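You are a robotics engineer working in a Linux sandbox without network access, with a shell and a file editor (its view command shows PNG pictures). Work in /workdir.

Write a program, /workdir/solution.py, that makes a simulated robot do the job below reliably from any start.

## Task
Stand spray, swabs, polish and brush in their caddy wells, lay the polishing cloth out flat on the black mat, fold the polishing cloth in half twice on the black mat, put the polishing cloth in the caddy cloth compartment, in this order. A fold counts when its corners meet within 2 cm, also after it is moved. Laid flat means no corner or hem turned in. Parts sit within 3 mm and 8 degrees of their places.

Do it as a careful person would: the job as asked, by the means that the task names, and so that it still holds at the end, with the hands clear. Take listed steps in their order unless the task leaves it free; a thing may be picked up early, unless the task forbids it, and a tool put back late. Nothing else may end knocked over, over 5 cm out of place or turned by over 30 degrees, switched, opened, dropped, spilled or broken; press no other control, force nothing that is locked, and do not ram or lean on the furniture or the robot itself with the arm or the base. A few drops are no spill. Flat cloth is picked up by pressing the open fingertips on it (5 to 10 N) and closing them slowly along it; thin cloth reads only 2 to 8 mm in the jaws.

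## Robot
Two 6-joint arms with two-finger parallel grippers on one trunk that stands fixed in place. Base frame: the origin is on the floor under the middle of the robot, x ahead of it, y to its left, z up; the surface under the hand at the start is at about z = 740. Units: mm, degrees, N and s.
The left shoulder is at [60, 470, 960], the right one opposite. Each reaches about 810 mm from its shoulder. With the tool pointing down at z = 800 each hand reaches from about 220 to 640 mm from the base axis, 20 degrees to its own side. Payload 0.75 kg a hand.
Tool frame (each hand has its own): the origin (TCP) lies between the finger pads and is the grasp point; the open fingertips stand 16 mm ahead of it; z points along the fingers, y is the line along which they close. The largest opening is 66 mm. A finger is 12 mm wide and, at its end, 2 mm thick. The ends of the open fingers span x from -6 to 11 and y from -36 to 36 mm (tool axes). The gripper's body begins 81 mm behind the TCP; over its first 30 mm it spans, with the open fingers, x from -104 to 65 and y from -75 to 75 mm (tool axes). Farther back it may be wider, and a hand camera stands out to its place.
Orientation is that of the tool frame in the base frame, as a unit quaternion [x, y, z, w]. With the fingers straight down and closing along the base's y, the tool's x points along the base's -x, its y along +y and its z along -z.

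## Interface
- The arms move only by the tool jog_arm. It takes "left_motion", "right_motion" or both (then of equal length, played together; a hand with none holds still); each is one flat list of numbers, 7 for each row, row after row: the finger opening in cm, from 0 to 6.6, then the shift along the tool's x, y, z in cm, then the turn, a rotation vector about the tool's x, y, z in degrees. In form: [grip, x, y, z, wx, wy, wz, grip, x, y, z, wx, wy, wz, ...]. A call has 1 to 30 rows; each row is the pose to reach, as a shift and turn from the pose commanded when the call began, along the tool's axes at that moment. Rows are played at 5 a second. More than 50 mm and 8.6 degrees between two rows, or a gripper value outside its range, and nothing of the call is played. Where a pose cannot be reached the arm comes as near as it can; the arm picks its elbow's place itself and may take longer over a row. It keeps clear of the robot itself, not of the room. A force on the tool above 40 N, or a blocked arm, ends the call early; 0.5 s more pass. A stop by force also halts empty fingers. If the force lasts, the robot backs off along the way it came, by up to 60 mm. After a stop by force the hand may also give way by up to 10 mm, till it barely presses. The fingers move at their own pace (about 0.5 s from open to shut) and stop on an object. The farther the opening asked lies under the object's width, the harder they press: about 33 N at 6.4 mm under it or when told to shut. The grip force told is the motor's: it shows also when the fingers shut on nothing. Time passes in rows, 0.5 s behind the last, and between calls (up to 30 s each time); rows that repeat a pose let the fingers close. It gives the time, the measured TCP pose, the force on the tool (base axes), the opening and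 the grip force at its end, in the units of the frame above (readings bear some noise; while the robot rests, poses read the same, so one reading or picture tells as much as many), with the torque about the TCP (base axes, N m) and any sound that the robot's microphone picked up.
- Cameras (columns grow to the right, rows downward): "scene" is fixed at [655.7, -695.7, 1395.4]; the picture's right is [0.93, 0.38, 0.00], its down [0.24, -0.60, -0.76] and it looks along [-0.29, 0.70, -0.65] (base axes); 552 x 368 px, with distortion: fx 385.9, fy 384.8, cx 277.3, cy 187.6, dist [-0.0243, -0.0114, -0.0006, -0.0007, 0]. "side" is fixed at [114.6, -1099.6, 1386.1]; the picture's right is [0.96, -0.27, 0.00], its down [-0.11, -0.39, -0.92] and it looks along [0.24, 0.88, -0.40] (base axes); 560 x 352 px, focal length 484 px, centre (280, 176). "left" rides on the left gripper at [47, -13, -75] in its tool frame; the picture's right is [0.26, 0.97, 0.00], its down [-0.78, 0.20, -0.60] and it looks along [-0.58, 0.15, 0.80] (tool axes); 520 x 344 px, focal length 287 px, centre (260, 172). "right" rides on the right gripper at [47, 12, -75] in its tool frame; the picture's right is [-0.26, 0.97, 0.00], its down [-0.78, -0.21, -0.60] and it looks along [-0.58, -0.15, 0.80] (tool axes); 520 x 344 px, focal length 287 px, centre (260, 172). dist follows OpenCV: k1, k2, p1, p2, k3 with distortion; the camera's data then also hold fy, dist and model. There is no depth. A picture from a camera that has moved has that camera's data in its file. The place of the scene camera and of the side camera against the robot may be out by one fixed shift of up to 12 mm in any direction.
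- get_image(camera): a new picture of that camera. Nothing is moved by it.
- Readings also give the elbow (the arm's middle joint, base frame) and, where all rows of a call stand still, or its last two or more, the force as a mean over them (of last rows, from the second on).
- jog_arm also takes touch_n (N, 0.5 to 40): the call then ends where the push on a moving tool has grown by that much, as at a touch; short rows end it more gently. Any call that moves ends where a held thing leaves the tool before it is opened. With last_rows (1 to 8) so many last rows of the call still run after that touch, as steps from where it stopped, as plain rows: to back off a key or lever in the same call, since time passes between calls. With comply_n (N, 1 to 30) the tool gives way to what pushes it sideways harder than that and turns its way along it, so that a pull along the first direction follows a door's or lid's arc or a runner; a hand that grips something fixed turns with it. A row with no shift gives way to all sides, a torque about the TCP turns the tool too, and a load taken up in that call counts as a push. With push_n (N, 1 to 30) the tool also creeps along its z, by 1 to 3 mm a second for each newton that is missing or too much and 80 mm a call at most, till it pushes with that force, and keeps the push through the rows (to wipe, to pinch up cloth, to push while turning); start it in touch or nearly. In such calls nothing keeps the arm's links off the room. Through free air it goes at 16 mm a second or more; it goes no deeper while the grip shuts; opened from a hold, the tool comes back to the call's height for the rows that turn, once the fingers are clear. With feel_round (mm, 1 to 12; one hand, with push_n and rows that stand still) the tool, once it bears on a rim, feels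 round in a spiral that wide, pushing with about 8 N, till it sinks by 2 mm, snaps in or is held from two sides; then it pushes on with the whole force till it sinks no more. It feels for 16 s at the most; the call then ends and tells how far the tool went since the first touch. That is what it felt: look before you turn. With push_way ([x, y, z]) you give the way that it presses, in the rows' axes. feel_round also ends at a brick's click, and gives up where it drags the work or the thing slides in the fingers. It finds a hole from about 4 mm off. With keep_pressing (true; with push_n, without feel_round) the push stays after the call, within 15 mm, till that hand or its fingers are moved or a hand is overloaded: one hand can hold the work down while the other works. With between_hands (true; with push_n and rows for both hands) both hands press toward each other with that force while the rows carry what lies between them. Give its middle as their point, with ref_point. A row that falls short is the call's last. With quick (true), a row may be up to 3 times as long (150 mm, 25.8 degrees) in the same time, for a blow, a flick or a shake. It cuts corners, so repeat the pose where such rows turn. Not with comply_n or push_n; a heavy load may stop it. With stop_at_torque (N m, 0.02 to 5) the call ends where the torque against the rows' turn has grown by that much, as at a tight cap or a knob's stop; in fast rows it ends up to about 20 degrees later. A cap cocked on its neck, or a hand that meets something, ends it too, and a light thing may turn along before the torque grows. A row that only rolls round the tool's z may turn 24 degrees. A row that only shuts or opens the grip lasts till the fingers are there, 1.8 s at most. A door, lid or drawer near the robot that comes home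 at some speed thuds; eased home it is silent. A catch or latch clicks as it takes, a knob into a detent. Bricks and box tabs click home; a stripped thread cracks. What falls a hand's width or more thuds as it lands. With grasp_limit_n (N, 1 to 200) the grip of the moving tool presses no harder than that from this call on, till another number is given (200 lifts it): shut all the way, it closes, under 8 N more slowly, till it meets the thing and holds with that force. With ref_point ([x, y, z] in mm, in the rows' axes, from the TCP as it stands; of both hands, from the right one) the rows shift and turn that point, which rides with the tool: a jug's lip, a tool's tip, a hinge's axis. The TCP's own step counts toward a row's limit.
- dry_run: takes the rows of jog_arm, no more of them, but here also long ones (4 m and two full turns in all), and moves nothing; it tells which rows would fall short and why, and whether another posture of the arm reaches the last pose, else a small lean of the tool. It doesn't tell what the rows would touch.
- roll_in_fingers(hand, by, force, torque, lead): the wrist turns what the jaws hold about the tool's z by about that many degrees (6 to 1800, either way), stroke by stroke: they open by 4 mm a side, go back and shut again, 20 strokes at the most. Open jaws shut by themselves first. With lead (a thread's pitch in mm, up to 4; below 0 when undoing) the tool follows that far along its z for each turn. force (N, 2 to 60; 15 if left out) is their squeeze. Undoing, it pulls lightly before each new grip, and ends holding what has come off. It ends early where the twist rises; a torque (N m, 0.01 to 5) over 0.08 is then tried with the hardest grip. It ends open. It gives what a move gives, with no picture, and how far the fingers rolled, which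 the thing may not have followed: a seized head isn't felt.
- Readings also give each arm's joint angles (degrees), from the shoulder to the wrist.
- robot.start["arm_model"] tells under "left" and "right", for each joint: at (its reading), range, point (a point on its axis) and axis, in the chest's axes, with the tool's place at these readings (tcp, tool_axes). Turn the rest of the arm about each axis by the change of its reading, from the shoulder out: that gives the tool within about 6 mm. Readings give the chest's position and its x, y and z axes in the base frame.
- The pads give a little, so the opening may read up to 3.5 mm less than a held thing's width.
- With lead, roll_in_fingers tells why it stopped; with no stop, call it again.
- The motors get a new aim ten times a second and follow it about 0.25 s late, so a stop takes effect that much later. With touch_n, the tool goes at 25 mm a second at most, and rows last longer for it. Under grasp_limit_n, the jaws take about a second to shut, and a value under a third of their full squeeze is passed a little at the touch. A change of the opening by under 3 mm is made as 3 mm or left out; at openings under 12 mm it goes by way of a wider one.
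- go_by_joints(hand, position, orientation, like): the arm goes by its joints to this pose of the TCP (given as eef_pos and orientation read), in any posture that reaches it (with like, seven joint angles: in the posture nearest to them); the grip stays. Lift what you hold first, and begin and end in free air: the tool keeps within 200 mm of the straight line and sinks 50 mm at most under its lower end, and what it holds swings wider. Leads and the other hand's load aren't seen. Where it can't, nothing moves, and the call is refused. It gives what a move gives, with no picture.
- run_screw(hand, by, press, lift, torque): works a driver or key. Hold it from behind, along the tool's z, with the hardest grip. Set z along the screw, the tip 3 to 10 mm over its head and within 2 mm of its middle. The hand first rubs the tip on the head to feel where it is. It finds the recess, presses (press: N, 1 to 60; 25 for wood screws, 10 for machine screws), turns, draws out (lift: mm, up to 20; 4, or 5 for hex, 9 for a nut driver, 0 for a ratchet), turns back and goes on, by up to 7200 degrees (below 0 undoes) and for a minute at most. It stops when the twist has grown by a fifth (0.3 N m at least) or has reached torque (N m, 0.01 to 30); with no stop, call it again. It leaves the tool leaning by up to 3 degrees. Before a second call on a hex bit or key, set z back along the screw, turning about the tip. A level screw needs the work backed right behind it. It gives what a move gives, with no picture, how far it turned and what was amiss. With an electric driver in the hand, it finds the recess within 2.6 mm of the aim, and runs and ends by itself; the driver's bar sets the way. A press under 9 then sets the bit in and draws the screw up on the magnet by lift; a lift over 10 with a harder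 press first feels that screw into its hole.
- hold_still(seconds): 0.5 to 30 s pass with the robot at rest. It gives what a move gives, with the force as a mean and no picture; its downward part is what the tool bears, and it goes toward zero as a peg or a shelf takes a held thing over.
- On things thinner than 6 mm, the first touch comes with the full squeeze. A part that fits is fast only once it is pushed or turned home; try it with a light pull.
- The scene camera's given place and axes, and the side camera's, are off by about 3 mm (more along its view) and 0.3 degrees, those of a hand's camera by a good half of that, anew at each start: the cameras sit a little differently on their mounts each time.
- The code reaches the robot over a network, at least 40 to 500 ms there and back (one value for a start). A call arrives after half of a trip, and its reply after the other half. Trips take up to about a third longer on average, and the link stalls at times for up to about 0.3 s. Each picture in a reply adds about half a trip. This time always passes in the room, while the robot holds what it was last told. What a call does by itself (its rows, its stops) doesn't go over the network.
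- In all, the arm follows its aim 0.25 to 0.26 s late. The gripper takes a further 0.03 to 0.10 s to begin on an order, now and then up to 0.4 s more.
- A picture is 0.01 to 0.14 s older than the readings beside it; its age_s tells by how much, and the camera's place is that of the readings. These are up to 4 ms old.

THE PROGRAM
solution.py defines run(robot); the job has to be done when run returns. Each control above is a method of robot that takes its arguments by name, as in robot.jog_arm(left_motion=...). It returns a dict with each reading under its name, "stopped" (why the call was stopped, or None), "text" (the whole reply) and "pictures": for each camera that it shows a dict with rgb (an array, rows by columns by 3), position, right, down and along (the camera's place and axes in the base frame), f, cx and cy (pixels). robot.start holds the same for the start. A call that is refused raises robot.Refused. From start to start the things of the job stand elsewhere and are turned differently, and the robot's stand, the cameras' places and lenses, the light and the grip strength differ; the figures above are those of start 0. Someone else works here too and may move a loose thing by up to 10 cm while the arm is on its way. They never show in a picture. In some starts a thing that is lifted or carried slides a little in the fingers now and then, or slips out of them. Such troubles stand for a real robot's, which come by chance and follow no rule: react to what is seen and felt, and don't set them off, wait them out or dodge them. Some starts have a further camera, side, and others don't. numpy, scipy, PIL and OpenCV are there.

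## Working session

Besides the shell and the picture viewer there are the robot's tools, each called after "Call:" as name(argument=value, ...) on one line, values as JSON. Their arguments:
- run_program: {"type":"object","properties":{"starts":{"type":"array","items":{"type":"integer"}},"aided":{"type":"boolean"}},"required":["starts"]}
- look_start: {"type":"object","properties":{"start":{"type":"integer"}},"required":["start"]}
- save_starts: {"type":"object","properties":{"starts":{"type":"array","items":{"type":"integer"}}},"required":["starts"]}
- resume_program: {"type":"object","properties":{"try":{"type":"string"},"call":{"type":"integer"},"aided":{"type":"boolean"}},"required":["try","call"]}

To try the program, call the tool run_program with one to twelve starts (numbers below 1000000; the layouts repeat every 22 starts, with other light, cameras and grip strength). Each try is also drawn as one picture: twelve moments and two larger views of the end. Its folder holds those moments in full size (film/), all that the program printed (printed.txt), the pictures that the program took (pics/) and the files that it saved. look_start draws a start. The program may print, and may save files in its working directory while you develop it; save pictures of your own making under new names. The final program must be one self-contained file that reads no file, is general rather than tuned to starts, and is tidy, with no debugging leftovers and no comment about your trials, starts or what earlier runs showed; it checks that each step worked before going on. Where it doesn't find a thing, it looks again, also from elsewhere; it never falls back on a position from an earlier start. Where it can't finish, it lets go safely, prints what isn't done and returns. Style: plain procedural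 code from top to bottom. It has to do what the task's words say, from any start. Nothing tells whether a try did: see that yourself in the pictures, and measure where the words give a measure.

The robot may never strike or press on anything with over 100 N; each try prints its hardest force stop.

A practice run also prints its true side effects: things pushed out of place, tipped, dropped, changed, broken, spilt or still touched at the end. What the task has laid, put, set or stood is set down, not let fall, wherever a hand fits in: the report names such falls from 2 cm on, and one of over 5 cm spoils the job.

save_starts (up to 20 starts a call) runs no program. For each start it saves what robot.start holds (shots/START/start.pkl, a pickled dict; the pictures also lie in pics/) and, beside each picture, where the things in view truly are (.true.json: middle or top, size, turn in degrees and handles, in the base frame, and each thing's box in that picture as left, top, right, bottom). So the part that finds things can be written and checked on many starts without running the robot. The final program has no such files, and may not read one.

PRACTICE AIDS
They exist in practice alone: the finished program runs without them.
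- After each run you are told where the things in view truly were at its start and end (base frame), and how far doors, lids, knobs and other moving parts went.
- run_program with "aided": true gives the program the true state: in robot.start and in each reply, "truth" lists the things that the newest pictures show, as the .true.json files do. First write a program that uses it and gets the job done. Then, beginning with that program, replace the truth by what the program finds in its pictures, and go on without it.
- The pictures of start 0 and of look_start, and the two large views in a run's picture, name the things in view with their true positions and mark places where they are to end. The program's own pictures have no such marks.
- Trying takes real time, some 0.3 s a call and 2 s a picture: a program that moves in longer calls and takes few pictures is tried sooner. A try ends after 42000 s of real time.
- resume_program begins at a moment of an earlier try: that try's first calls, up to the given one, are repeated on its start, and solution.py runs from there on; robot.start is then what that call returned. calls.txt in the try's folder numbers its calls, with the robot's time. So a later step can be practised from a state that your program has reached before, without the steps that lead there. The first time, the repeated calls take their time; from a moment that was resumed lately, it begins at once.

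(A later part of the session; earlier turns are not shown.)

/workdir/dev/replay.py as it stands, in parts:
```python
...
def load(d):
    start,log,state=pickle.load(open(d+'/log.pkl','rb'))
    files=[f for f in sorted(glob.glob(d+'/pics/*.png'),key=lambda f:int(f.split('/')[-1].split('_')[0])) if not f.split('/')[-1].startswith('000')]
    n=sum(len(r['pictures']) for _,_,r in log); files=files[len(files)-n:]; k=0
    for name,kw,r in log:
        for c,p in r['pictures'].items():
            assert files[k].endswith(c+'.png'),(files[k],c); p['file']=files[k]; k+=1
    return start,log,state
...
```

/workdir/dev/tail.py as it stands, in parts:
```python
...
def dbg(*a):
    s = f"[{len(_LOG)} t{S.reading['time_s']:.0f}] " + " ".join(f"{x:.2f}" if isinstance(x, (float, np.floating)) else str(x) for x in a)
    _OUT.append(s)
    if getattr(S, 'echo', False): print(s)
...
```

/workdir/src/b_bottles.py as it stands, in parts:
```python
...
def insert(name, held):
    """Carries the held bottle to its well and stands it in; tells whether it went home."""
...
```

```bash
cd /workdir && sed -n 1,330p src/a_core.py
```

```text
"""Stands four bottles in their caddy wells, then spreads, folds and stows the polishing cloth.

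Lengths are in mm and angles in radians unless a name says otherwise. Poses are true poses in the
base frame: the arms' joint offsets are estimated from the edges of the mat and the caddy.
"""
from itertools import permutations, product, takewhile
from types import SimpleNamespace

import cv2
import numpy as np
from scipy.ndimage import gaussian_filter1d, map_coordinates, maximum_filter1d
from scipy.spatial.transform import Rotation

HANDS = ("left", "right")
UP = np.array([0.0, 0.0, 1.0])
TABLE = 740.0
OPEN = 66.0
TIP = 16.0
SHOULDER = {"left": np.array([60.0, 470.0, 960.0]), "right": np.array([60.0, -470.0, 960.0])}
UPPER_ARM = np.array([59.55, 0.0, 300.0])
FOREARM = 300.0
WRIST_TO_TCP = 200.0
REACH = 588.0
TRUNK_FRONT, TRUNK_SIDE, TRUNK_TOP = 226.0, 300.0, 1045.0
HAND_CAMERA = {"left": (np.array([47.0, -13.0, -75.0]), np.array([-0.577, 0.154, 0.802])),
               "right": (np.array([47.0, 13.0, -75.0]), np.array([-0.577, -0.154, 0.802]))}

MAT_HALF = np.array([235.0, 198.0])
CADDY_HALF = np.array([102.0, 142.0])
CADDY_TOP = TABLE + 26.0
CADDY_FLOOR = TABLE + 4.0
COMPARTMENT = np.array([0.0, -40.0])
# x, y and radius of each well in the caddy's frame
WELLS = {"spray": (73.5, 99.4, 16.35), "swabs": (23.5, 99.4, 13.45),
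         "polish": (-24.3, 99.4, 12.5), "brush": (-69.15, 99.4, 9.5)}

# Layout of the estimated state: per hand six joint offsets and the camera's turn and shift,
# the scene camera's turn and shift, and x, y and yaw of the mat and of the caddy.
SLOT = {"left": slice(0, 12), "right": slice(12, 24), "scene": slice(24, 30),
        "mat": slice(30, 33), "caddy": slice(33, 36)}
HAND_SIGMA = np.r_[[0.017] * 3, [0.045] * 3, [0.003] * 3, [1.5] * 3]
STATE_SIGMA = np.r_[HAND_SIGMA, HAND_SIGMA, [0.006] * 3, [7.0] * 3, [15.0, 15.0, 0.04] * 2]
JOINT_PLAY = 0.002

S = SimpleNamespace()


class Unfinished(Exception):
    """A step could not be done."""


# ---------------------------------------------------------------- geometry

def rot(vector):
    return Rotation.from_rotvec(vector).as_matrix()


def rotvec(matrix):
    return Rotation.from_matrix(matrix).as_rotvec()


def rz(a):
    return np.array([[np.cos(a), -np.sin(a), 0], [np.sin(a), np.cos(a), 0], [0, 0, 1]])


def ry(a):
    return np.array([[np.cos(a), 0, np.sin(a)], [0, 1, 0], [-np.sin(a), 0, np.cos(a)]])


def norm(v):
    return np.linalg.norm(v, axis=-1)


def unit(v):
    return v / (norm(v)[..., None] + 1e-9)


def heading(v):
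    return np.arctan2(v[1], v[0])


def direction(a):
    return np.array([np.cos(a), np.sin(a)])


def wrap(a):
    return (a + np.pi) % (2 * np.pi) - np.pi


def ramp(value, low, high):
    return np.clip((value - low) / (high - low), 0, 1)


def at(xy, z):
    xy = np.asarray(xy, float)[..., :2]
    return np.concatenate([xy, np.broadcast_to(z, xy.shape[:-1])[..., None]], -1)


def from_frame(frame, xy):
    return np.asarray(xy, float) @ rz(frame[2])[:2, :2].T + frame[:2]


def to_frame(frame, xy):
    return (np.asarray(xy, float)[..., :2] - frame[:2]) @ rz(frame[2])[:2, :2]


def frame(body):
    return S.x[SLOT[body]]


def tool_axes(yaw, lean=0.0):
    """Fingers down, leaning towards the heading yaw and closing level, across that heading."""
    return rz(yaw) @ ry(np.pi - lean)


def outward(hand, point):
    """The heading from the hand's shoulder to a point."""
    return heading(point[:2] - SHOULDER[hand][:2])


def tipped(axes, way, angle):
    """Tips the fingers towards the heading way."""
    return rot(angle * np.array([np.sin(way), -np.cos(way), 0])) @ axes


def leaning(hand, point, yaw, lean):
    """Fingers closing across the heading yaw, then leaning away from the shoulder."""
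    return tipped(tool_axes(yaw), outward(hand, point), lean)


def forward(hand, q):
    upper = rz(q[0]) @ ry(q[1])
    lower = upper @ ry(q[2])
    axes = lower @ rz(q[3]) @ ry(q[4]) @ rz(q[5])
    return SHOULDER[hand] + upper @ UPPER_ARM + FOREARM * lower[:, 2] + WRIST_TO_TCP * axes[:, 2], axes


def inverse(hand, p, axes):
    wrist = p - WRIST_TO_TCP * axes[:, 2] - SHOULDER[hand]
    a, b, d = norm(UPPER_ARM), FOREARM, norm(wrist)
    slope = np.arctan2(norm(wrist[:2]), wrist[2])
    upper = slope - np.arccos(np.clip((a * a + d * d - b * b) / (2 * a * d), -1, 1))
    lower = slope + np.arccos(np.clip((b * b + d * d - a * a) / (2 * b * d), -1, 1))
    shoulder = upper - np.arctan2(UPPER_ARM[0], UPPER_ARM[2])
    rest = (rz(heading(wrist)) @ ry(lower)).T @ axes
    roll = wrap(2 * heading(rest[:, 2])) / 2
    rest = rz(-roll) @ rest
    return np.array([heading(wrist), shoulder, lower - shoulder, roll,
                     np.arctan2(rest[0, 2], rest[2, 2]), np.arctan2(rest[1, 0], rest[1, 1])])


def reachable(hand, p, axes):
    """The pose lies well inside the arm's range and away from the stretched wrist."""
    if not 190 < norm(p - WRIST_TO_TCP * axes[:, 2] - SHOULDER[hand]) < REACH:
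        return False
    q = np.degrees(inverse(hand, p, axes))
    p, axes = as_read(hand, p, axes)
    x, y, z = p - WRIST_TO_TCP * axes[:, 2]
    at_trunk = x < TRUNK_FRONT and abs(y) < TRUNK_SIDE and z < TRUNK_TOP
    return not at_trunk and q[1] < 66 and 10 < q[4] < 118 and abs(q[3]) < 70 and abs(q[5]) < 160


def offset_pose(hand, q, offsets, p, axes):
    """Carries a pose that rides on the hand along with a change of the joint angles q."""
    (p0, axes0), (p1, axes1) = forward(hand, q), forward(hand, q + offsets)
    turn = axes1 @ axes0.T
    return p1 + turn @ (p - p0), turn @ axes


# ---------------------------------------------------------------- moving the arms

def joints(hand):
    q = np.radians(S.reading[hand + "_joint angles"])[[0, 1, 3, 4, 5, 6]]
    return q * [-1, 1, 1, -1, 1, -1] if hand == "left" else q


def pose(hand):
    """Where the tool truly is."""
    axes = Rotation.from_quat(S.reading[hand + "_orientation"]).as_matrix()
    return offset_pose(hand, joints(hand), S.x[SLOT[hand]][:6], np.array(S.reading[hand + "_eef_pos"]), axes)


def as_read(hand, p, axes):
    return offset_pose(hand, inverse(hand, p, axes), -S.x[SLOT[hand]][:6], p, axes)


def aim(hand):
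    """The true pose that the present command stands for."""
    p, axes = S.command[hand]
    return offset_pose(hand, inverse(hand, p, axes), S.x[SLOT[hand]][:6], p, axes)


def rebase(hand, gain=1.0, turn_gain=0.0):
    """Takes a share of the tool's lag behind its command into the following moves."""
    p, axes = S.command[hand]
    read_axes = Rotation.from_quat(S.reading[hand + "_orientation"]).as_matrix()
    S.command[hand] = (p + gain * (np.array(S.reading[hand + "_eef_pos"]) - p),
                       rot(turn_gain * rotvec(read_axes @ axes.T)) @ axes)


def grip_width(hand):
    return S.reading[hand + "_grip_width"]


def play(rows, **options):
    """Plays rows of (position, axes, opening) for each hand; returns why it stopped, or None."""
    for first in range(0, max(map(len, rows.values())), 30):
        motions, last = {}, {}
        for hand, poses in rows.items():
            p0, axes0 = S.command[hand]
            motion = []
            for p, axes, opening in poses[first:first + 30]:
                p, axes = as_read(hand, p, axes)
                motion += [opening / 10, *(axes0.T @ (p - p0) / 10), *np.degrees(rotvec(axes0.T @ axes))]
                last[hand] = (p, axes), opening
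            motions[hand + "_motion"] = [float(v) for v in motion]
        S.reading = S.robot.jog_arm(**motions, **options)
        for hand in rows:
            S.command[hand], S.opening[hand] = last[hand]
            if S.reading["stopped"]:
                rebase(hand, 1.0, 1.0)
        if S.reading["stopped"]:
            return S.reading["stopped"]
    return None


def move(paths, speed=200.0, openings=None, **options):
    """Moves one or both hands in step along straight lines through lists of (position, axes)."""
    rows = {hand: [] for hand in paths}
    now = {hand: aim(hand) for hand in paths}
    for goals in zip(*paths.values()):
        goals = dict(zip(paths, goals))
        turns = {hand: rotvec(goals[hand][1] @ now[hand][1].T) for hand in paths}
        count = max(max(norm(goals[hand][0] - now[hand][0]) / (speed / 5), norm(turns[hand]) / 0.125)
                    for hand in paths)
        for hand, (p, axes) in now.items():
            opening = float((openings or {}).get(hand, S.opening[hand]))
            for s in np.linspace(0, 1, int(count) + 2)[1:]:
                rows[hand].append((p + s * (goals[hand][0] - p), rot(s * turns[hand]) @ axes, opening))
        now = goals
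    return play(rows, **options)


def go(hand, p, axes=None, speed=200.0, opening=None, **options):
    axes = aim(hand)[1] if axes is None else axes
    openings = None if opening is None else {hand: opening}
    return move({hand: [(np.asarray(p, float), axes)]}, speed, openings, **options)


def settle(goals, tolerance=1.5, tries=4):
    """Works off the joints' friction until each hand is at its (position, axes)."""
    for _ in range(tries):
        if all(norm(pose(hand)[0] - goal[0]) < tolerance for hand, goal in goals.items()):
            break
        for hand in goals:
            rebase(hand, 0.85, 0.5)
        move({hand: [goal] for hand, goal in goals.items()})


def set_grip(hand, opening, rows=3, **options):
    play({hand: [(*aim(hand), opening)] * rows}, **options)


def travel(hand, p, axes, clear, speed=200.0, opening=None):
    """Goes to a pose by way of the height clear."""
    p0, axes0 = aim(hand)
    path = [(at(p0, clear), axes0)] if p0[2] < clear - 5 else []
    path += [(at(p, clear), axes)] if p[2] < clear - 5 else []
    stopped = move({hand: path + [(p, axes)]}, speed, None if opening is None else {hand: opening})
    if not stopped:
        rebase(hand, 0.4, 0.3)
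    return stopped


def park(*hands):
    """Takes the empty hands back to their own sides, high above the table, and opens them."""
    paths = {}
    for hand in hands:
        p, axes = aim(hand)
        side = np.sign(SHOULDER[hand][1])
        inward = at(unit(SHOULDER[hand][:2] - p[:2]), 0) * 25 * (norm(SHOULDER[hand][:2] - p[:2]) > 500)
        paths[hand] = [(at(p + inward, max(p[2], TABLE + 160)), axes),
                       (np.array([330.0, side * 340, TABLE + 290]), tool_axes(-side * 0.45))]
    move(paths, openings={hand: OPEN for hand in hands})


# ---------------------------------------------------------------- cameras

def finger_free(hand, opening, shape):
    """The pixels of a hand camera that its fingers do not cover."""
    a = np.array([263 - 1.45 * opening, 107 - 0.36 * opening])
    b = np.array([263 + 1.40 * opening, 107 + 0.35 * opening])
    shut = OPEN - opening
    fingers = [[a + [8, -8], [0, np.interp(opening, [40, 66], [104, 84])], [0, 344],
                [56 + 2.9 * shut, 344], a + [9, 30]],
               [b + [0, -9], [520, 208 - 0.27 * shut], [520, 344], [371 - 1.9 * shut, 344], b + [-19, 20]]]
    free = np.ones(shape, np.float32)
    for outline in fingers:
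        cv2.fillPoly(free, [np.round(outline).astype(np.int32)], 0)
    return free if hand == "left" else np.ascontiguousarray(free[:, ::-1])


def make_view(name, picture):
    rgb = (picture["rgb"] * S.balance[name]).astype(np.float32)
    mean = rgb.mean(2) + 10
    view = SimpleNamespace(
        name=name, raw=picture["rgb"], rgb=rgb, light=mean, colourful=(rgb.max(2) - rgb.min(2)) / mean,
        warm=(rgb[..., 0] - rgb[..., 2]) / mean, free=np.ones(mean.shape, np.float32),
        f=np.array([picture["f"], picture.get("fy", picture["f"])]),
        centre=np.array([picture["cx"], picture["cy"]]) - 0.5, dist=picture.get("dist", np.zeros(5)),
        given=(np.array(picture["position"], float), Rotation.from_matrix(
            np.array([picture["right"], picture["down"], picture["along"]]).T).as_matrix()))
    if name in HANDS:
        view.q = joints(name)
        view.free = finger_free(name, grip_width(name), mean.shape)
        if grip_width(name) > OPEN - 1:
            # the mounts vary, so pixels next to the grey fingers count only once they have shown a colour
            S.lit[name] = np.maximum(S.lit[name], view.free * (view.colourful > 0.45) * (mean > 100))
            view.free = np.maximum(cv2.erode(view.free, np.ones((33, 11))), cv2.erode(S.lit[name], np.ones((3, 3))))
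    view.p, view.axes = camera_pose(view, S.x)
    return view


def camera_pose(view, x, play_in_joints=0.0):
    own = x[SLOT[view.name]]
    p, axes = view.given
    p, axes = p + axes @ own[-3:], axes @ rot(own[-6:-3])
    return offset_pose(view.name, view.q, own[:6] + play_in_joints, p, axes) if view.name in HANDS else (p, axes)
```

```bash
cd /workdir && python dev/sum.py runs/045_* 2>&1 | cut -c1-420 | head -120; cat dev/drawn.py; cat dev/ridge.py; cat dev/q.py
```

```text
== 045_start421 {steps=16} real 2741 
 90 - s0.37 195x274 S156,273,190,133 d24,10,21,4 h43 o0.38 D160,178,85,249,263,141 top45 | shut [2.0];
 128 pull s0.50 245x272 S129,191,220,288 d31,15,17,16 h28 o0.49 D182,183,82,291,252,225 top41 | shut [2.3,2.0];
 189 spread s0.96 297x299 S272,289,284,295 d9,10,2,5 h3 o0.96 D284,271,289,295,412,394 top12 |
 227 draw s0.99 302x301 S287,285,292,295 d11,6,2,4 h3 o0.99 D292,286,287,295,417,403 top9 |
 269 iron s1.00 305x301 S289,296,296,296 d6,4,1,2 h3 o0.99 D296,287,296,296,412,419 top7 |
 310 iron s0.98 300x305 S295,294,290,295 d1,2,1,1 h4 o0.97 D289,294,295,296,424,406 top13 | shut [1.7,1.7];
 354 fold1 s0.52 153x306 S140,303,148,300 d3,5,3,3 h1 o0.52 D3,8,297,299,302,293 top11 (2,151,2)(-1,-146,7)(-2,-152,1)(2,147,1) | TRY beyond 1.00; shut 0.00  D3,7,296,298,301,293 top19; TRY beyond 4.00; shut 2.60  D4,8,295,298,301,292 top20; TRY tip 39 [46,74,102,130] D3,8,280,284,286,278 top40; LOSTr;
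 464 slip s0.42 163x267 S138,225,148,265 d8,5,1,15 h13 o0.42 D2,13,212,225,224,212 top33 |
 496 straighten s0.51 153x305 S145,298,146,298 d3,6,4,3 h2 o0.51 D3,9,292,296,299,289 top8 | TRY beyond 3.00; shut 2.60  D3,9,292,296,299,290 top21; TRY tip 37 [51,77,102,127] D2,11,271,278,280,269 top41;
 604 fold2 s0.27 167x154 S149,140,163,140 d4,9,5,9 h2 o0.27 D19,17,12,8,27,11 top22 (-14,3,3)(-3,2,8)(13,-1,1)(4,-3,1) |
== 045_start422 {steps=16} real 2262 
 88 - s0.33 178x270 S132,270,180,131 d11,14,8,3 h36 o0.34 D151,171,98,236,260,105 top53 | shut [2.7];
 126 pull s0.51 255x273 S109,206,239,287 d12,4,27,29 h29 o0.49 D210,158,100,289,257,217 top49 | shut [2.5,2.9];
 185 spread s0.96 296x298 S270,289,282,296 d12,8,3,8 h4 o0.96 D281,268,289,296,408,394 top13 |
 223 draw s0.99 305x301 S290,285,290,293 d11,4,2,6 h4 o0.99 D289,287,285,295,416,402 top10 |
 265 iron s1.00 305x301 S290,297,296,295 d5,2,1,1 h4 o0.99 D295,287,296,294,411,419 top8 |
 307 iron s0.98 306x300 S296,296,290,295 d1,2,0,1 h4 o0.98 D288,293,295,296,423,406 top14 | shut [3.5,2.7];
 352 fold1 s0.51 150x305 S145,299,145,301 d2,3,5,1 h2 o0.51 D5,5,295,297,299,293 top12 (1,149,1)(2,-146,5)(1,-150,1)(-4,147,1) | TRY beyond 3.50; shut 4.00  D3,5,295,297,298,293 top17; TRY tip 39 [45,73,100,128] D2,5,285,289,289,285 top39;
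 450 fold2 s0.27 157x156 S144,151,152,146 d4,9,2,4 h1 o0.27 D6,9,8,5,5,11 top14 (-2,1,1)(-4,2,9)(3,1,3)(2,-4,2) | shut [4.2];
 487 stow s0.25 154x154 S138,153,150,132 d15,3,5,3 h2 o0.26 D5,7,8,2,5,9 top28 (-1,3,5)(-3,0,13)(2,-1,8)(2,-2,6) |
== 045_start423 {steps=16} real 2441 
 134 - s0.34 199x278 S144,277,208,126 d81,0,27,1 h44 o0.36 D184,181,92,248,271,147 top43 | TRY uncurl 46 -10 (-51,-9,1);
 162 uncurl s0.31 181x278 S137,277,21,260 d47,1,26,4 h43 o0.32 D191,181,92,219,271,139 top40 | shut [2.1];
 200 pull s0.45 207x282 S112,223,177,286 d21,5,4,18 h64 o0.46 D149,204,92,293,282,194 top49 | shut [2.1,1.8];
 249 spread s0.94 290x298 S265,289,281,296 d8,6,2,8 h4 o0.93 D280,264,289,298,407,392 top13 |
 287 draw s0.99 301x300 S288,292,292,295 d6,5,2,4 h5 o0.99 D291,289,292,295,417,408 top7 |
 329 iron s0.97 298x307 S287,294,296,291 d3,3,1,3 h4 o0.98 D295,287,297,293,407,421 top6 |
 371 iron s0.98 299x302 S294,295,290,296 d2,3,2,1 h4 o0.98 D290,294,296,297,421,410 top11 | shut [2.3,2.3];
 414 fold1 s0.51 151x306 S141,301,147,295 d3,7,5,1 h2 o0.51 D5,8,296,298,303,291 top13 (4,151,3)(-2,-145,5)(-3,-152,1)(1,146,2) | TRY beyond 4.50; shut 2.50  D3,7,296,298,302,292 top16; TRY tip 33 [63,84,105,127] D3,7,286,290,292,284 top37; LOSTr;
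 518 fold2 s0.27 159x158 S147,141,153,146 d5,6,12,4 h3 o0.27 D17,8,18,6,22,9 top21 (-11,9,1)(0,-3,10)(7,-5,5)(4,-1,1) | shut [3.0];
 556 stow s0.26 155x162 S144,146,142,143 d7,1,17,9 h6 o0.27 D18,6,22,7,24,10 top24 (-10,12,5)(1,-5,14)(5,-7,9)(3,0,5) |
== 045_start424 {steps=16} real 2348 
 92 - s0.35 193x267 S137,232,209,130 d87,10,35,1 h48 o0.35 D157,170,81,236,252,139 top46 | shut [2.8];
 130 pull s0.55 255x286 S269,70,233,287 d29,3,6,40 h24 o0.55 D212,178,82,290,243,253 top39 | shut [2.5,2.7];
 189 spread s0.96 297x300 S281,288,277,296 d14,4,2,6 h3 o0.96 D276,279,288,295,412,393 top16 |
 227 draw s0.99 301x300 S285,288,292,294 d9,3,3,4 h3 o0.99 D292,282,288,295,415,403 top11 |
 266 draw s0.98 299x301 S283,287,293,293 d9,3,4,5 h3 o0.98 D292,283,287,295,416,402 top11 |
 308 iron s0.99 299x307 S290,296,295,296 d4,0,1,1 h4 o0.98 D295,287,296,296,410,420 top10 | shut [2.7,2.5];
 353 fold1 s0.49 150x303 S142,297,141,297 d1,4,7,1 h3 o0.51 D7,5,297,296,295,299 top12 (4,148,1)(1,-150,4)(-2,-147,1)(-3,149,2) | TRY beyond 7.00; TRY beyond 5.00; shut 4.10  D5,6,296,296,294,298 top16; TRY tip 43 [39,69,98,127] D6,6,286,289,285,290 top42;
 461 fold2 s0.27 159x157 S145,145,154,145 d4,8,7,3 h3 o0.27 D9,16,11,3,9,18 top22 (-2,2,1)(-8,6,9)(5,-3,4)(5,-5,1) | shut [3.4];
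 498 stow s0.26 159x154 S143,149,149,144 d5,4,8,2 h2 o0.26 D10,13,8,3,12,13 top27 (-2,6,5)(-6,2,12)(4,-5,7)(5,-2,5) |
== 045_start425 {steps=16} real 2359 
 129 - s0.32 187x267 S143,264,193,138 d15,4,2,6 h43 o0.34 D168,172,97,245,264,128 top56 | shut [2.1];
 167 pull s0.61 263x291 S150,207,256,292 d13,5,11,22 h23 o0.61 D224,206,107,294,293,259 top42 | shut [2.1,2.1];
 216 spread s0.94 293x298 S270,289,278,295 d7,4,4,9 h4 o0.94 D277,267,287,297,408,390 top13 |
 255 draw s0.98 301x300 S287,285,287,293 d8,4,3,7 h4 o0.96 D287,287,286,295,415,401 top10 |
 296 iron s1.00 302x301 S290,296,296,297 d4,2,2,1 h2 o0.99 D297,287,297,298,415,419 top7 | shut [2.1,1.8];
 340 fold1 s0.51 152x302 S143,297,145,301 d2,3,5,3 h1 o0.52 D3,5,296,297,297,297 top10 (4,148,2)(0,-148,4)(-4,-149,1)(1,149,1) | TRY beyond 3.00; shut 2.70  D2,4,295,297,295,297 top17; TRY tip 41 [39,69,99,129] D2,4,283,285,284,284 top39;
 445 fold2 s0.26 157x153 S151,147,152,147 d4,2,4,2 h1 o0.26 D8,6,10,4,10,9 top13 (-5,3,1)(0,0,10)(4,-1,5)(1,-2,1) | shut [3.6];
 483 stow s0.26 157x154 S147,145,153,140 d6,3,6,5 h2 o0.26 D7,7,11,3,9,9 top24 (-4,4,5)(-1,-2,14)(3,-2,8)(1,-1,5) |
== 045_start427 {steps=16} real 2337 
 86 - s0.40 196x302 S138,269,212,136 d21,27,45,10 h50 o0.40 D159,197,99,255,290,112 top43 | shut [2.7];
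 124 pull s0.68 294x296 S193,183,246,293 d10,6,34,22 h17 o0.66 D260,194,111,295,300,259 top42 | LOSTl; shut [1.9,1.9];
 175 spread s0.96 298x302 S286,294,262,295 d13,4,4,11 h5 o0.95 D259,282,291,294,412,384 top14 |
 214 draw s0.99 305x301 S294,281,288,293 d11,2,3,7 h5 o0.98 D286,290,280,294,414,400 top11 |
 255 iron s1.02 307x303 S295,299,297,297 d6,0,2,1 h3 o1.00 D295,290,297,297,414,419 top7 | shut [2.9,2.2]; OOR;
 300 fold1 s0.51 152x305 S142,299,146,303 d3,3,5,3 h1 o0.51 D5,10,295,297,296,296 top12 (3,148,1)(3,-148,9)(-4,-149,1)(-2,149,1) | TRY beyond 6.50; TRY beyond 6.00; shut 3.80  D2,10,295,296,296,295 top16; TRY tip 41 [45,72,98,125] D2,10,286,289,288,288 top37; LOSTr;
 415 fold2 s0.26 155x154 S148,143,151,146 d4,6,5,3 h2 o0.26 D30,10,25,3,29,12 top19 (-21,2,1)(3,3,10)(8,-2,3)(9,-4,1) | shut [3.4];
 452 stow s0.26 157x155 S142,148,149,146 d12,1,5,3 h3 o0.26 D5,8,13,4,9,11 top22 (-1,4,5)(-2,-1,17)(2,-3,10)(2,-1,6) |
== 045_start428 {steps=16} real 2088 
 133 - s0.34 182x270 S135,267,179,144 d28,6,58,23 h56 o0.34 D144,172,85,241,257,127 top49 | shut [2.6];
 171 pull s0.51 244x287 S77,237,231,291 d27,6,29,26 h19 o0.50 D190,188,80,292,249,237 top43 | shut [3.3,2.6];
 221 spread s0.96 293x302 S277,286,281,296 d9,7,3,5 h3 o0.95 D280,277,288,296,412,394 top12 |
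 260 draw s0.99 300x300 S289,284,291,294 d9,5,2,5 h3 o0.98 D290,288,284,295,414,404 top9 |
 301 iron s0.98 304x301 S289,295,294,293 d4,3,1,1 h3 o0.98 D293,290,295,294,409,421 top7 | shut [2.6,2.3];
 344 fold1 s0.50 153x304 S140,297,148,297 d1,7,3,3 h2 o0.51 D3,6,296,298,296,297 top12 (8,147,3)(-4,-148,3)(-10,-149,1)(5,149,2) | TRY beyond 4.50; shut 4.30  D3,5,295,297,295,297 top17; TRY tip 39 [45,72,99,125] D2,4,284,286,285,285 top38;
 447 fold2 s0.27 160x153 S149,137,156,146 d4,8,7,4 h1 o0.26 D15,11,7,2,15,12 top16 (-8,3,2)(-3,3,8)(6,-3,4)(6,-3,2) | shut [3.3];
 485 stow s0.23 162x149 S141,109,152,143 d14,1,13,9 h6 o0.23 D15,11,5,3,15,11 top31 (-6,6,6)(-3,3,10)(4,-6,8)(5,-4,6) |
== 045_start431 {steps=16} real 2393 
 87 - s0.36 190x273 S142,268,188,141 d21,9,21,3 h50 o0.36 D156,177,89,247,265,131 top45 | shut [2.5];
 125 pull s0.66 289x295 S194,180,248,292 d8,13,10,25 h26 o0.64 D265,229,94,294,298,296 top43 | shut [3.1,2.5];
 175 spread s0.98 301x303 S286,293,267,296 d15,9,4,9 h4 o0.96 D264,284,292,295,415,387 top21 |
 214 draw s1.00 305x302 S289,284,292,297 d8,5,4,4 h5 o0.98 D291,288,284,297,414,405 top10 |
 255 iron s1.00 302x305 S292,296,293,295 d4,3,3,1 h3 o0.98 D293,289,296,294,408,420 top8 | LOSTr; shut [2.8,1.9];
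 301 fold1 s0.51 153x305 S143,300,146,300 d1,5,4,3 h3 o0.51 D3,5,297,297,295,299 top11 (3,148,2)(1,-149,2)(-5,-148,1)(1,150,2) | TRY beyond 1.00; shut 3.10  D3,5,296,296,294,298 top15; TRY tip 39 [45,73,101,129] D3,4,289,291,288,291 top37; LOSTr;
 388 slip s0.44 158x265 S141,256,145,262 d4,6,2,5 h13 o0.44 D10,10,237,255,246,246 top36 |
 420 straighten s0.52 155x303 S147,298,147,298 d3,5,2,3 h2 o0.51 D8,7,285,298,290,293 top15 | TRY beyond 0.00; shut 2.20  D8,6,284,296,288,292 top22; TRY tip 33 [58,82,106,131] D8,7,267,281,273,276 top38;
 528 fold2 s0.28 166x161 S150,143,162,140 d5,15,4,6 h4 o0.27 D18,17,11,10,19,20 top23 (-10,-1,1)(-6,6,8)(9,2,1)(7,-7,1) |
== 045_start432 {steps=16} real 2237 
 95 - s0.30 162x280 S99,239,73,237 d36,18,168,9 h52 o0.32 D105,173,96,208,269,69 top47 | TRY uncurl 79 -77 (-22,-28,1);
 122 uncurl s0.31 199x243 S191,234,72,208 d30,24,2,5 h45 o0.32 D173,173,96,200,269,122 top41 | shut [3.3];
 160 pull s0.62 262x293 S210,150,247,291 d11,15,5,30 h20 o0.62 D220,202,103,293,272,276 top38 | shut [2.8,3.4];
 209 spread s0.96 296x302 S286,292,260,294 d10,5,3,16 h2 o0.95 D259,283,290,294,414,382 top23 |
 248 draw s0.98 302x301 S292,281,288,295 d7,3,2,6 h6 o0.97 D288,288,281,294,411,403 top11 |
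 289 iron s0.99 307x301 S292,298,293,295 d4,1,2,1 h3 o0.98 D293,287,295,295,408,420 top8 | shut [2.5,2.8];
 334 fold1 s0.50 152x303 S141,299,147,298 d1,4,5,3 h4 o0.51 D3,7,295,297,294,298 top11 (4,147,2)(-3,-149,8)(-4,-148,1)(3,149,1) | TRY beyond 5.50; shut 3.00  D3,7,295,297,293,298 top16; TRY tip 41 [39,69,98,128] D3,7,283,284,282,286 top38; LOSTr;
 437 fold2 s0.27 159x155 S148,142,154,144 d4,8,9,4 h1 o0.27 D15,10,18,4,20,10 top20 (-11,5,1)(1,-2,13)(7,-3,5)(3,0,3) | shut [2.9];
 474 stow s0.27 159x162 S148,159,145,142 d6,0,16,5 h6 o0.27 D16,9,24,9,25,12 top22 (-9,12,6)(1,-6,18)(6,-8,10)(3,2,8) |
== 045_start437 {steps=16} real 2308 
 91 - s0.34 181x269 S139,267,185,132 d30,8,21,6 h40 o0.35 D146,174,86,218,261,113 top44 | TRY uncurl 50 -49 (-46,11,1);
 118 uncurl s0.32 192x266 S142,264,27,244 d92,10,6,2 h33 o0.33 D206,174,86,209,261,158 top44 | shut [2.0];
 157 pull s0.47 243x264 S85,212,227,280 d39,0,17,12 h31 o0.47 D190,175,88,286,258,215 top43 | LOSTl; shut [2.4,2.4];
 207 spread s0.95 296x300 S277,286,279,296 d8,6,3,5 h4 o0.94 D277,274,287,297,413,389 top17 |
 246 draw s0.98 300x301 S288,283,290,296 d9,3,1,5 h3 o0.97 D290,288,282,296,415,402 top10 |
 288 iron s1.00 302x303 S291,296,296,297 d4,4,1,0 h3 o1.00 D297,289,296,296,413,420 top7 | shut [1.9,1.9]; OOR;
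 332 fold1 s0.51 152x303 S142,296,145,300 d3,4,5,3 h1 o0.51 D4,7,296,298,296,298 top13 (2,148,1)(3,-149,3)(-4,-149,1)(-2,150,1) | TRY beyond 6.50; TRY beyond 7.50; TRY beyond 3.50; shut 2.70  D2,5,294,296,294,296 top18; TRY tip 39 [51,75,100,124] D3,5,288,291,289,290 top37;
 452 fold2 s0.27 159x155 S144,148,153,145 d3,11,4,3 h2 o0.27 D10,12,6,4,9,14 top22 (-4,2,2)(-5,4,8)(5,-1,4)(4,-5,3) | shut [2.4];
 489 stow s0.25 159x150 S143,145,149,140 d9,1,11,3 h8 o0.26 D12,9,8,1,12,10 top25 (-3,7,7)(-4,1,13)(3,-4,9)(4,-3,8) |
== 045_start438 {steps=16} real 2651 
 88 - s0.31 171x274 S130,273,34,240 d62,9,27,2 h39 o0.34 D123,180,82,209,262,89 top41 | TRY uncurl 66 -52 (-48,24,1);
 115 uncurl s0.30 180x274 S98,268,38,245 d81,10,23,6 h34 o0.32 D180,180,82,209,262,138 top42 | shut [2.4];
 154 pull s0.53 256x276 S107,216,240,286 d38,2,16,18 h18 o0.52 D198,191,82,290,264,227 top40 | shut [2.1,1.8];
 204 spread s0.95 292x306 S276,288,278,298 d6,5,4,3 h6 o0.94 D278,275,287,297,416,388 top17 |
 243 draw s0.99 301x302 S290,287,291,294 d6,3,4,3 h3 o0.98 D292,288,288,296,418,404 top8 |
 285 iron s0.99 300x304 S290,296,295,296 d2,2,2,0 h4 o1.00 D295,290,297,296,413,420 top7 | shut [2.1,1.7];
 328 fold1 s0.50 150x303 S143,297,145,297 d1,5,5,3 h3 o0.51 D4,4,298,298,297,299 top12 (3,149,1)(1,-150,3)(-3,-149,1)(-1,150,1) | TRY beyond 8.00; TRY beyond 5.00; LOSTl; shut 3.90  D3,3,296,298,295,298 top18; TRY tip 41 [45,71,98,124] D3,4,289,292,289,292 top38;
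 423 slip s0.41 155x244 S145,237,143,242 d2,4,4,4 h8 o0.41 D5,6,230,239,235,234 top33 |
 455 straighten s0.51 154x303 S149,297,147,293 d1,4,5,4 h5 o0.51 D3,4,295,298,296,297 top8 | TRY beyond 0.00; shut 2.70  D3,4,293,296,294,295 top20; TRY tip 41 [45,72,99,126] D3,4,272,276,273,275 top39;
 554 slip s0.40 154x245 S148,228,147,241 d2,2,2,4 h8 o0.41 D4,4,227,230,228,229 top30 |
== 045_start439 {steps=16} real 2590 
 90 - s0.30 170x273 S123,239,67,228 d46,9,124,4 h41 o0.32 D118,179,88,206,255,56 top43 | TRY uncurl 31 -64 (-56,13,1);
 118 uncurl s0.30 193x244 S190,237,61,208 d15,79,10,28 h38 o0.30 D172,180,88,194,256,97 top38 | shut [2.4];
 156 pull s0.54 251x275 S95,228,231,285 d26,1,28,24 h11 o0.53 D188,168,87,290,256,186 top45 | shut [2.4,2.4];
 206 spread s0.94 289x302 S266,291,279,295 d8,5,4,4 h6 o0.92 D280,264,292,295,404,396 top19 |
 245 draw s0.99 301x301 S288,284,291,294 d10,4,3,3 h3 o0.98 D290,287,285,294,413,405 top10 |
 287 iron s1.00 304x301 S288,297,297,294 d6,2,2,1 h3 o1.00 D296,287,297,294,409,420 top7 | shut [2.2,1.8]; OOR;
 331 fold1 s0.50 150x303 S142,298,143,298 d1,6,5,2 h2 o0.51 D6,8,297,295,293,299 top12 (2,147,1)(5,-150,2)(-2,-146,1)(-5,149,1) | TRY beyond 7.00; TRY beyond 7.50; TRY beyond 4.50; shut 2.40  D4,5,294,294,290,297 top14; TRY tip 41 [45,72,99,125] D4,6,292,291,288,295 top35;
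 457 fold2 s0.27 160x154 S148,142,156,144 d3,8,8,4 h2 o0.26 D16,7,8,3,13,11 top17 (-8,4,3)(-2,2,7)(4,-2,3)(6,-4,1) | shut [3.1];
 493 stow s0.27 161x157 S144,144,159,135 d12,1,14,4 h3 o0.26 D16,5,14,5,17,8 top25 (-8,9,6)(0,-2,12)(3,-5,8)(6,-1,6) |
"""drawn.py rundirs: how far each corner is drawn in at each station; crest offset; result"""
import sys,re,cv2,numpy as np
sys.path.insert(0,'/workdir/dev'); from replay import *
G={}; exec(open('/workdir/dev/sol_044.py').read(),G)
def corners(log,n):
    for _,_,r in log[:n][::-1]:
        for t in r.get('truth',[]):
            if t['name'].startswith('polishing') and 'scene' in r['pictures']: return np.array(t['own_corners'])
def crest(v):
    p,ax=G['pose']('right'); fw=-G['unit'](ax[:2,0]); side=ax[:2,1]
    s=np.arange(0,130,1.); y=np.arange(-19,19.1,0.5)
    c=np.nan_to_num(G['cloth_layers']([v],p[:2]+s[:,None,None]*fw+y[:,None]*side,740+36.)[0])>0.5
    k=np.flatnonzero(c.sum(1)>3)
    if not len(k): return np.nan
    k=k.max(); return (c[max(k-2,0):k+1]*y).sum()/c[max(k-2,0):k+1].sum()
for d in sorted(sys.argv[1:]):
    L=open(d+'/dbg.txt').read().split('\n'); log=None; out=None
    for l in L:
        m=re.match(r'\[(\d+) t\d+\] (.*)',l)
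        if not m: continue
        n,w=int(m[1]),m[2]
        if w.startswith('SEE'):
            c=re.findall(r'\((-?\d+),(-?\d+),(-?\d+)\)',l)
            if out and '|' in out:
                if len(c)==4: c=np.array(c,int); e=(c[1]+c[2]-c[0]-c[3])/2; out+=' => d%+.1f gap%d'%((e[0]-e[1])/4,(c[2]+c[3]-c[0]-c[1])[0]/2)
                else: out+=' => '+w.split()[1]
                print(out)
            out=None
            if w.split()[1] in('fold1','straighten'):
                log=log or load(d)[1]; c0=corners(log,n); u=G['unit']((c0[0]+c0[3]-c0[1]-c0[2])[:2]); out=d[5:8]+'_'+d.split('start')[-1]
        elif out and w.startswith('air'):
            for _,v,r,_ in views_of(d,G,['right'],span=(n,n)): out+=' ^%+3.0f'%crest(v)
        elif out and w.startswith(('TRY tip','lifted','step')):
            dr=((corners(log,n)-c0)[:,:2]@u)*[-1,1,1,-1]; out+=(' %s'%re.search(r'\d+\.\d',w)[0] if w.startswith('step') else '')+' %2.0f,%2.0f/%2.0f,%2.0f |'%tuple(dr[[0,3,1,2]])
"""ridge.py out cam marker index crop scale run:start ...: picture before the index-th marker line ahead of 'half'"""
import sys,re,cv2,numpy as np
sys.path.insert(0,'/workdir/dev'); from replay import *
out,cam,marker,idx,crop,scale,cols=sys.argv[1:8]; x0,y0,x1,y1=map(int,crop.split(',')); tiles=[]
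for a in sys.argv[8:]:
    d='runs/'+a.replace('_','_start'); _,log,_=load(d); T=open(d+'/dbg.txt').read()
    if '] half' in T and marker!='lay': T=T[:T.index('] half')+30]
    if marker=='lay': T=T[T.index('] half'):]
    for i in idx.split(','):
        m=list(re.finditer(r"\[(\d+) t\d+\] (%s)(.*)"%marker,T))[int(i)]
        f=[r['pictures'][cam]['file'] for _,_,r in log[:int(m[1])+2*(marker=='lay')] if cam in r['pictures']][-1]
        im=cv2.imread(f).astype(np.float32)[y0:y1,x0:x1]; b,g,r=np.moveaxis(im,-1,0); k=((b-r)>25)&(b>90); L=cv2.GaussianBlur(im.mean(2),(0,0),0.8)
        if k.sum()>100: e=np.clip(165+(L-np.median(L[k]))*1.8,30,255); im=np.where(k[...,None],np.stack([e,e*0.9,e*0.7],-1),im)
        im=cv2.resize(im.astype(np.uint8),None,fx=float(scale),fy=float(scale),interpolation=cv2.INTER_AREA)
        cv2.putText(im,a+' '+(m[2]+m[3])[:24],(4,14),0,0.45,(0,255,255),1); tiles.append(im)
cols=int(cols); tiles+=[tiles[0]*0]*(-len(tiles)%cols)
cv2.imwrite(out,np.vstack([np.hstack(tiles[i:i+cols]) for i in range(0,len(tiles),cols)]))
"""q.py rundirs: corner offsets through fold 1, hang, lay, fold 2, stow"""
import sys,re,numpy as np
A=[]
for d in sorted(sys.argv[1:],key=lambda d:(d.split('_')[0],int(d.split('start')[-1].strip('/')))):
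    L=open(d+'/dbg.txt').read().split('\n'); row=None
    for l in L:
        c=re.findall(r'\((-?\d+),(-?\d+),(-?\d+)\)',l); w=l[l.find(']')+2:]
        if w.startswith('half'): row=[]
        if len(c)==4 and row is not None and (w.startswith(('hang','lay','SEE fold2','SEE stow'))):
            c=np.array(c,int); 
            if w.startswith('hang'): c[:,2]-=int(c[:,2].mean())
            row.append(c)
            if len(row)==3:
                print(d[5:8],d.split('start')[-1],' | '.join(' '.join('%3d,%3d,%2d'%tuple(p) for p in c) for c in row)); A.append(row); row=None
                if len(sys.argv)>2: break
A=np.array(A); np.set_printoptions(precision=1,suppress=True); print(np.median(A,0).reshape(3,-1)); print(A.std(0).reshape(3,-1))
```

```bash
cd /workdir && python dev/q.py runs/044_* runs/045_* 2>&1 | cut -c1-200; ls runs | cut -c1-3 | sort | uniq -c | tail -12; df -h /workdir | tail -1
```

```text
044 371 -16,  2, 3  16,  4, 7  14, -2,-4 -13, -5,-4 |  -8,  3, 1   0,  0, 7   5, -4, 2   4,  0, 1 |  -8,  5, 1   0,  0, 7   5, -5, 2   3,  0, 1
044 372  -9,  5, 3  15,  3,14   7, -5,-3 -13, -3,-11 |  -9,  2, 3  -7,  5, 8   8, -3, 5   8, -4, 1 | -10,  2, 3  -7,  5, 8   9, -3, 5   8, -3, 1
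044 374 -17,  5,-2  20,  3,13  13, -3,-2 -16, -4,-6 |  -4,  3, 1  -5,  2, 7   5, -2, 3   4, -2, 1 |  -3,  3, 1  -5,  1, 8   4, -2, 4   4, -2, 1
044 379 -17,  4,-1  17,  3,11  14, -2, 0 -14, -5,-7 |  -5,  0, 1  -2,  1, 9   4,  2, 4   4, -3, 1 |  -6,  1, 1  -1,  1, 9   5,  1, 5   3, -4, 1
044 382 -10,  3,-2  16,  4,11   9, -1,-2 -14, -6,-7 |  -3,  0, 1  -6,  4, 7   3,  3, 3   7, -7, 4 |  -4,  1, 1  -5,  6, 7   4,  2, 2   4, -9, 4
044 386  -8, 10,-2  12, -5,16   6, -8,-3  -9,  3,-8 |  -9,  8, 2  -6, -6,17   9, -7, 5   5,  5, 4 |  -7,  8, 2  -7, -5,17   8, -7, 5   6,  4, 4
044 395  -8, 10, 1  10, -2, 9   8,-12,-3 -10,  4,-6 | -12,  7, 2   0, -4, 9   8, -9, 6   4,  5, 1 | -11,  9, 2   0, -4,10   7, -9, 6   4,  5, 1
044 416 -11,  6, 1  15,  1,10   8, -7,-4 -12,  0,-6 |  -8,  1, 3  -5,  4, 9   7, -2, 6   7, -3, 4 |  -9,  2, 3  -4,  4, 8   6, -3, 5   7, -4, 4
045 421  -5,  0, 5   8,  1,11  -1, -3,-10  -3,  1,-5 | -14,  0, 2  -2,  2, 8  13,  1, 1   4, -3, 1 | -14,  3, 3  -3,  2, 8  13, -1, 1   4, -3, 1
045 422 -12,  2,-2  16,  1,11  10, -1,-2 -13, -3,-4 |  -2,  0, 1  -4,  2, 8   4,  2, 3   2, -3, 2 |  -2,  1, 1  -4,  2, 9   3,  1, 3   2, -4, 2
045 423  -6, 10, 8  14, -3, 6   6, -7,-7 -15,  0,-6 | -13,  6, 1   0, -1, 9   9, -4, 4   4, -1, 1 | -11,  9, 1   0, -3,10   7, -5, 5   4, -1, 1
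045 424  -9,  3,-4  13,  8,15  10, -4,-1 -14, -6,-9 |  -2,  1, 1  -9,  4, 9   5, -1, 4   6, -4, 1 |  -2,  2, 1  -8,  6, 9   5, -3, 4   5, -5, 1
045 425 -21,  5,-4  24,  0,12  17, -3, 0 -21, -2,-8 |  -5,  2, 1   0,  0, 9   4, -1, 5   2, -2, 1 |  -5,  3, 1   0,  0,10   4, -1, 5   1, -2, 1
045 427 -12,  3,-5  17,  4,13   9, -1, 1 -14, -5,-7 | -20, -2, 1   2,  5,11   9, -1, 3   9, -3, 1 | -21,  2, 1   3,  3,10   8, -2, 3   9, -4, 1
045 428 -14,  5,-1  17,  0,11  12, -5,-1 -16, -1,-7 |  -9,  2, 2  -4,  2, 8   7, -2, 4   6, -2, 2 |  -8,  3, 2  -3,  3, 8   6, -3, 4   6, -3, 2
045 431 -14,  3, 2  18,  7,17  13,  0,-4 -17, -9,-12 |  -9, -2, 1  -7,  5, 7   9,  3, 1   8, -6, 1 | -10, -1, 1  -6,  6, 8   9,  2, 1   7, -7, 1
045 432 -13,  8, 2  19, -1, 9  10, -5,-4 -15, -3,-6 | -11,  3, 1   1,  0,13   8, -2, 4   3, -1, 3 | -11,  5, 1   1, -2,13   7, -3, 5   3,  0, 3
045 437 -12,  6,-1  15,  3,12  10, -5,-3 -13, -3,-6 |  -4,  0, 2  -6,  4, 8   6,  0, 4   5, -5, 4 |  -4,  2, 2  -5,  4, 8   5, -1, 4   4, -5, 3
045 439  -9,  6, 1  11,  4, 7   9, -7,-3 -11, -3,-5 |  -8,  2, 3  -3,  4, 7   4, -2, 3   7, -4, 1 |  -8,  4, 3  -2,  2, 7   4, -2, 3   6, -4, 1
[[-12.   5.  -1.  16.   3.  11.  10.  -4.  -3. -14.  -3.  -6.]
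 [ -8.   2.   1.  -4.   2.   8.   7.  -2.   4.   5.  -3.   1.]
 [ -8.   3.   1.  -3.   2.   8.   6.  -2.   4.   4.  -3.   1.]]
[[4.  2.8 3.2 3.6 3.2 2.9 3.8 2.9 2.4 3.5 3.1 2. ]
 [4.5 2.7 0.7 3.1 3.  2.4 2.5 3.  1.4 2.  3.  1.2]
 [4.5 2.7 0.8 3.  3.2 2.3 2.4 2.8 1.4 2.  3.2 1.2]]
     12 034
     12 035
     12 036
     12 037
     12 038
     12 039
     12 040
     12 041
     12 042
     12 043
     12 044
     12 045
/dev/vda        252G   14G   68G  17% /
```

```bash
cd /workdir && time python dev/drawn.py runs/044_* runs/045_* 2>&1 | cut -c1-220
```

```text
044_371  6, 6/ 5, 5 | ^ -9 3.2 17,17/18,13 | ^-11 3.7 24,23/21,17 | ^-11 3.2 33,31/31,26 | ^-15 3.9 41,40/37,36 | => d+2.5 gap8
044_372  5, 3/ 4, 5 | ^ +3 4.2 16, 9/11, 7 | ^-17 4.2 24,18/24,11 | ^-13 3.1 40,29/34,20 | ^-11 3.4 44,32/31,17 | => d+0.1 gap17
044_374  3, 3/ 2, 4 | ^ -5 3.1 14,12/13,14 | ^-11 3.7 17,15/22,22 | ^ -1 4.1 26,22/29,29 | ^ +1 4.8 30,26/38,38 | => d+0.0 gap8
044_379  6, 6/ 3, 3 | ^ -9 3.7 21,17/16,16 | ^ -5 2.8 21,17/25,26 | ^ +4 4.0 30,25/25,24 | ^ -1 5.6 37,30/32,29 | => slip
044_379  9, 9/ 9, 9 | ^ +2 4.0 28,27/18,16 | ^ -5 3.7 31,30/25,23 | ^ -6 3.7 38,37/38,39 | ^ -6 3.7 42,41/37,37 | => d+0.2 gap7
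044_382  6, 6/ 2, 3 | ^-11 3.1 23,23/21,20 | ^ -4 3.4 27,27/27,25 | ^ +2 3.6 39,43/38,35 | ^ -2 3.9 41,44/40,37 | => d-2.1 gap8
044_386  6, 5/12,10 | ^ +2 2.8 31,31/24,13 | ^ -4 3.4 35,35/34,20 | ^ +2 3.6 39,40/40,24 | ^ +4 3.9 41,43/40,26 | => d+3.2 gap14
044_395 11, 8/ 7, 8 | ^ -7 3.4 22,20/17,16 | ^-10 3.1 38,31/21,18 | ^-14 3.1 45,38/38,38 | ^ -1 3.4 42,37/40,38 | => d+5.1 gap11
044_416  4, 3/ 3, 4 | ^ -7 3.8 20,14/14,10 | ^-16 3.4 31,23/25,19 | ^-16 3.8 40,35/35,31 | ^-16 4.2 42,37/36,41 | => d+0.1 gap13
045_421 10, 9/ 6, 6 | ^-10 3.0 31,27/19,19 | ^+15 3.6 40,37/24,24 | ^+11 3.3 50,47/41,26 | ^+nan 2.6 49,46/40,36 | => slip
045_421  9, 8/13,10 | ^+11 4.0 23,14/27,19 | ^ +8 3.6 37,24/34,25 | ^+14 3.6 45,34/32,23 | ^+11 4.0 49,37/34,26 | => d+2.4 gap17
045_422  6, 4/ 4, 5 | ^ +2 4.5 16,14/13,12 | ^-15 3.4 20,18/21,20 | ^ -5 4.4 24,22/30,27 | ^ +6 4.2 38,37/37,37 | => d-0.9 gap5
045_423  8, 5/ 2, 3 | ^ +0 3.9 20,16/18,20 | ^ +2 3.0 34,27/21,21 | ^-13 3.7 40,33/35,41 | ^-16 3.9 55,41/29,37 | => d+3.8 gap11
045_424  7, 4/ 4, 3 | ^ +6 4.8 15,13/11,10 | ^-15 3.2 18,16/19,15 | ^-14 3.8 24,24/28,21 | ^ -4 4.2 29,29/36,25 | => d-1.5 gap10
045_425  6, 6/ 7, 6 | ^+10 4.2 12,11/16,14 | ^ -2 3.9 16,15/24,22 | ^ +1 3.6 39,38/35,33 | ^ -0 4.2 40,39/38,36 | => d+1.2 gap5
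045_427  4, 4/ 5, 4 | ^ -8 4.3 15,15/16,15 | ^-15 3.2 22,22/24,22 | ^ -7 3.5 38,41/34,32 | ^ -3 3.8 41,43/35,33 | => d+2.5 gap17
045_428  5, 6/ 6, 6 | ^ +7 4.0 14,13/18,15 | ^-10 4.0 20,20/22,20 | ^ -8 4.0 34,32/31,28 | ^-13 4.0 43,41/35,33 | => d+0.6 gap11
045_431  3, 3/ 4, 4 | ^ -4 3.7 20,16/14,12 | ^-17 3.7 27,21/24,19 | ^-11 5.3 35,27/37,27 | => slip
045_431  9, 9/ 8, 8 | ^ -3 3.7 18,17/19,18 | ^ -2 3.4 28,24/30,26 | ^ +4 3.7 35,30/31,23 | ^ +1 3.7 35,31/35,27 | => d-1.2 gap16
045_432  5, 5/ 7, 7 | ^+11 4.2 13,12/13,12 | ^ -5 3.7 27,25/18,16 | ^-11 2.9 35,37/29,26 | ^ -9 4.0 38,40/37,33 | => d+3.2 gap10
045_437  5, 5/ 3, 3 | ^ -7 4.1 17,17/16,13 | ^-12 3.2 21,20/23,19 | ^-10 3.7 26,26/32,24 | ^ -2 3.9 39,46/39,34 | => d-0.8 gap9
045_438  4, 3/ 4, 3 | ^ -4 3.4 14,13/13,10 | ^+17 3.4 37,34/21,16 | ^+14 5.5 44,42/30,24 | => slip
045_438 13,12/10,10 | ^+10 3.4 21,21/19,18 | ^+13 3.6 41,41/30,28 | ^+14 3.6 41,41/35,33 | ^+nan 9.9 41,43/33,33 | => slip
045_439  4, 3/ 1, 2 | ^ +2 4.4 13,12/12,11 | ^ -2 4.0 21,20/16,14 | ^ -2 3.3 30,29/21,18 | ^ -7 4.4 37,38/37,32 | => d+0.5 gap10
real	0m4.519s
user	0m4.587s
sys	0m0.132s
```

```bash
cd /workdir && cat > dev/st.py <<'EOF'
"""st.py out cam crop scale markers run_start ...: one row per run, the picture before each marker line of the first walk"""
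import sys,re,cv2,numpy as np
sys.path.insert(0,'/workdir/dev'); from replay import *
out,cam,crop,scale,marker=sys.argv[1:6]; x0,y0,x1,y1=map(int,crop.split(',')); rows=[]
for a in sys.argv[6:]:
    a,_,k=a.partition(':'); k=int(k or 0)
    d='runs/'+a.replace('_','_start'); _,log,_=load(d); T=open(d+'/dbg.txt').read()
    T=T[[m.start() for m in re.finditer(r'\[\d+ t\d+\] TRY tip',T)][k]:]; T=T[:T.index('] SEE')] if '] SEE' in T else T; tiles=[]
    for m in re.finditer(r"\[(\d+) t\d+\] (%s)(.*)"%marker,T):
        f=[r['pictures'][cam]['file'] for _,_,r in log[:int(m[1])] if cam in r['pictures']][-1]
        im=cv2.imread(f).astype(np.float32)[y0:y1,x0:x1]; b,g,r=np.moveaxis(im,-1,0); k=((b-r)>25)&(b>90); L=cv2.GaussianBlur(im.mean(2),(0,0),0.8)
        if k.sum()>100: e=np.clip(165+(L-np.median(L[k]))*2.0,30,255); im=np.where(k[...,None],np.stack([e,e*0.9,e*0.7],-1),im)
        im=cv2.resize(im.astype(np.uint8),None,fx=float(scale),fy=float(scale),interpolation=cv2.INTER_AREA if float(scale)<1 else cv2.INTER_CUBIC)
        cv2.putText(im,a+' '+(m[2]+m[3])[:9],(4,14),0,0.45,(0,255,255),1); tiles.append(im)
    rows.append(tiles)
n=max(map(len,rows)); cv2.imwrite(out,np.vstack([np.hstack(t+[t[0]*0]*(n-len(t))) for t in rows]))
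EOF
python dev/st.py view/a.png right 110,0,410,200 0.72 'air|step' 045_422 045_425 045_423 045_432 045_438 045_431 045_421
```

```text
(no output)
```

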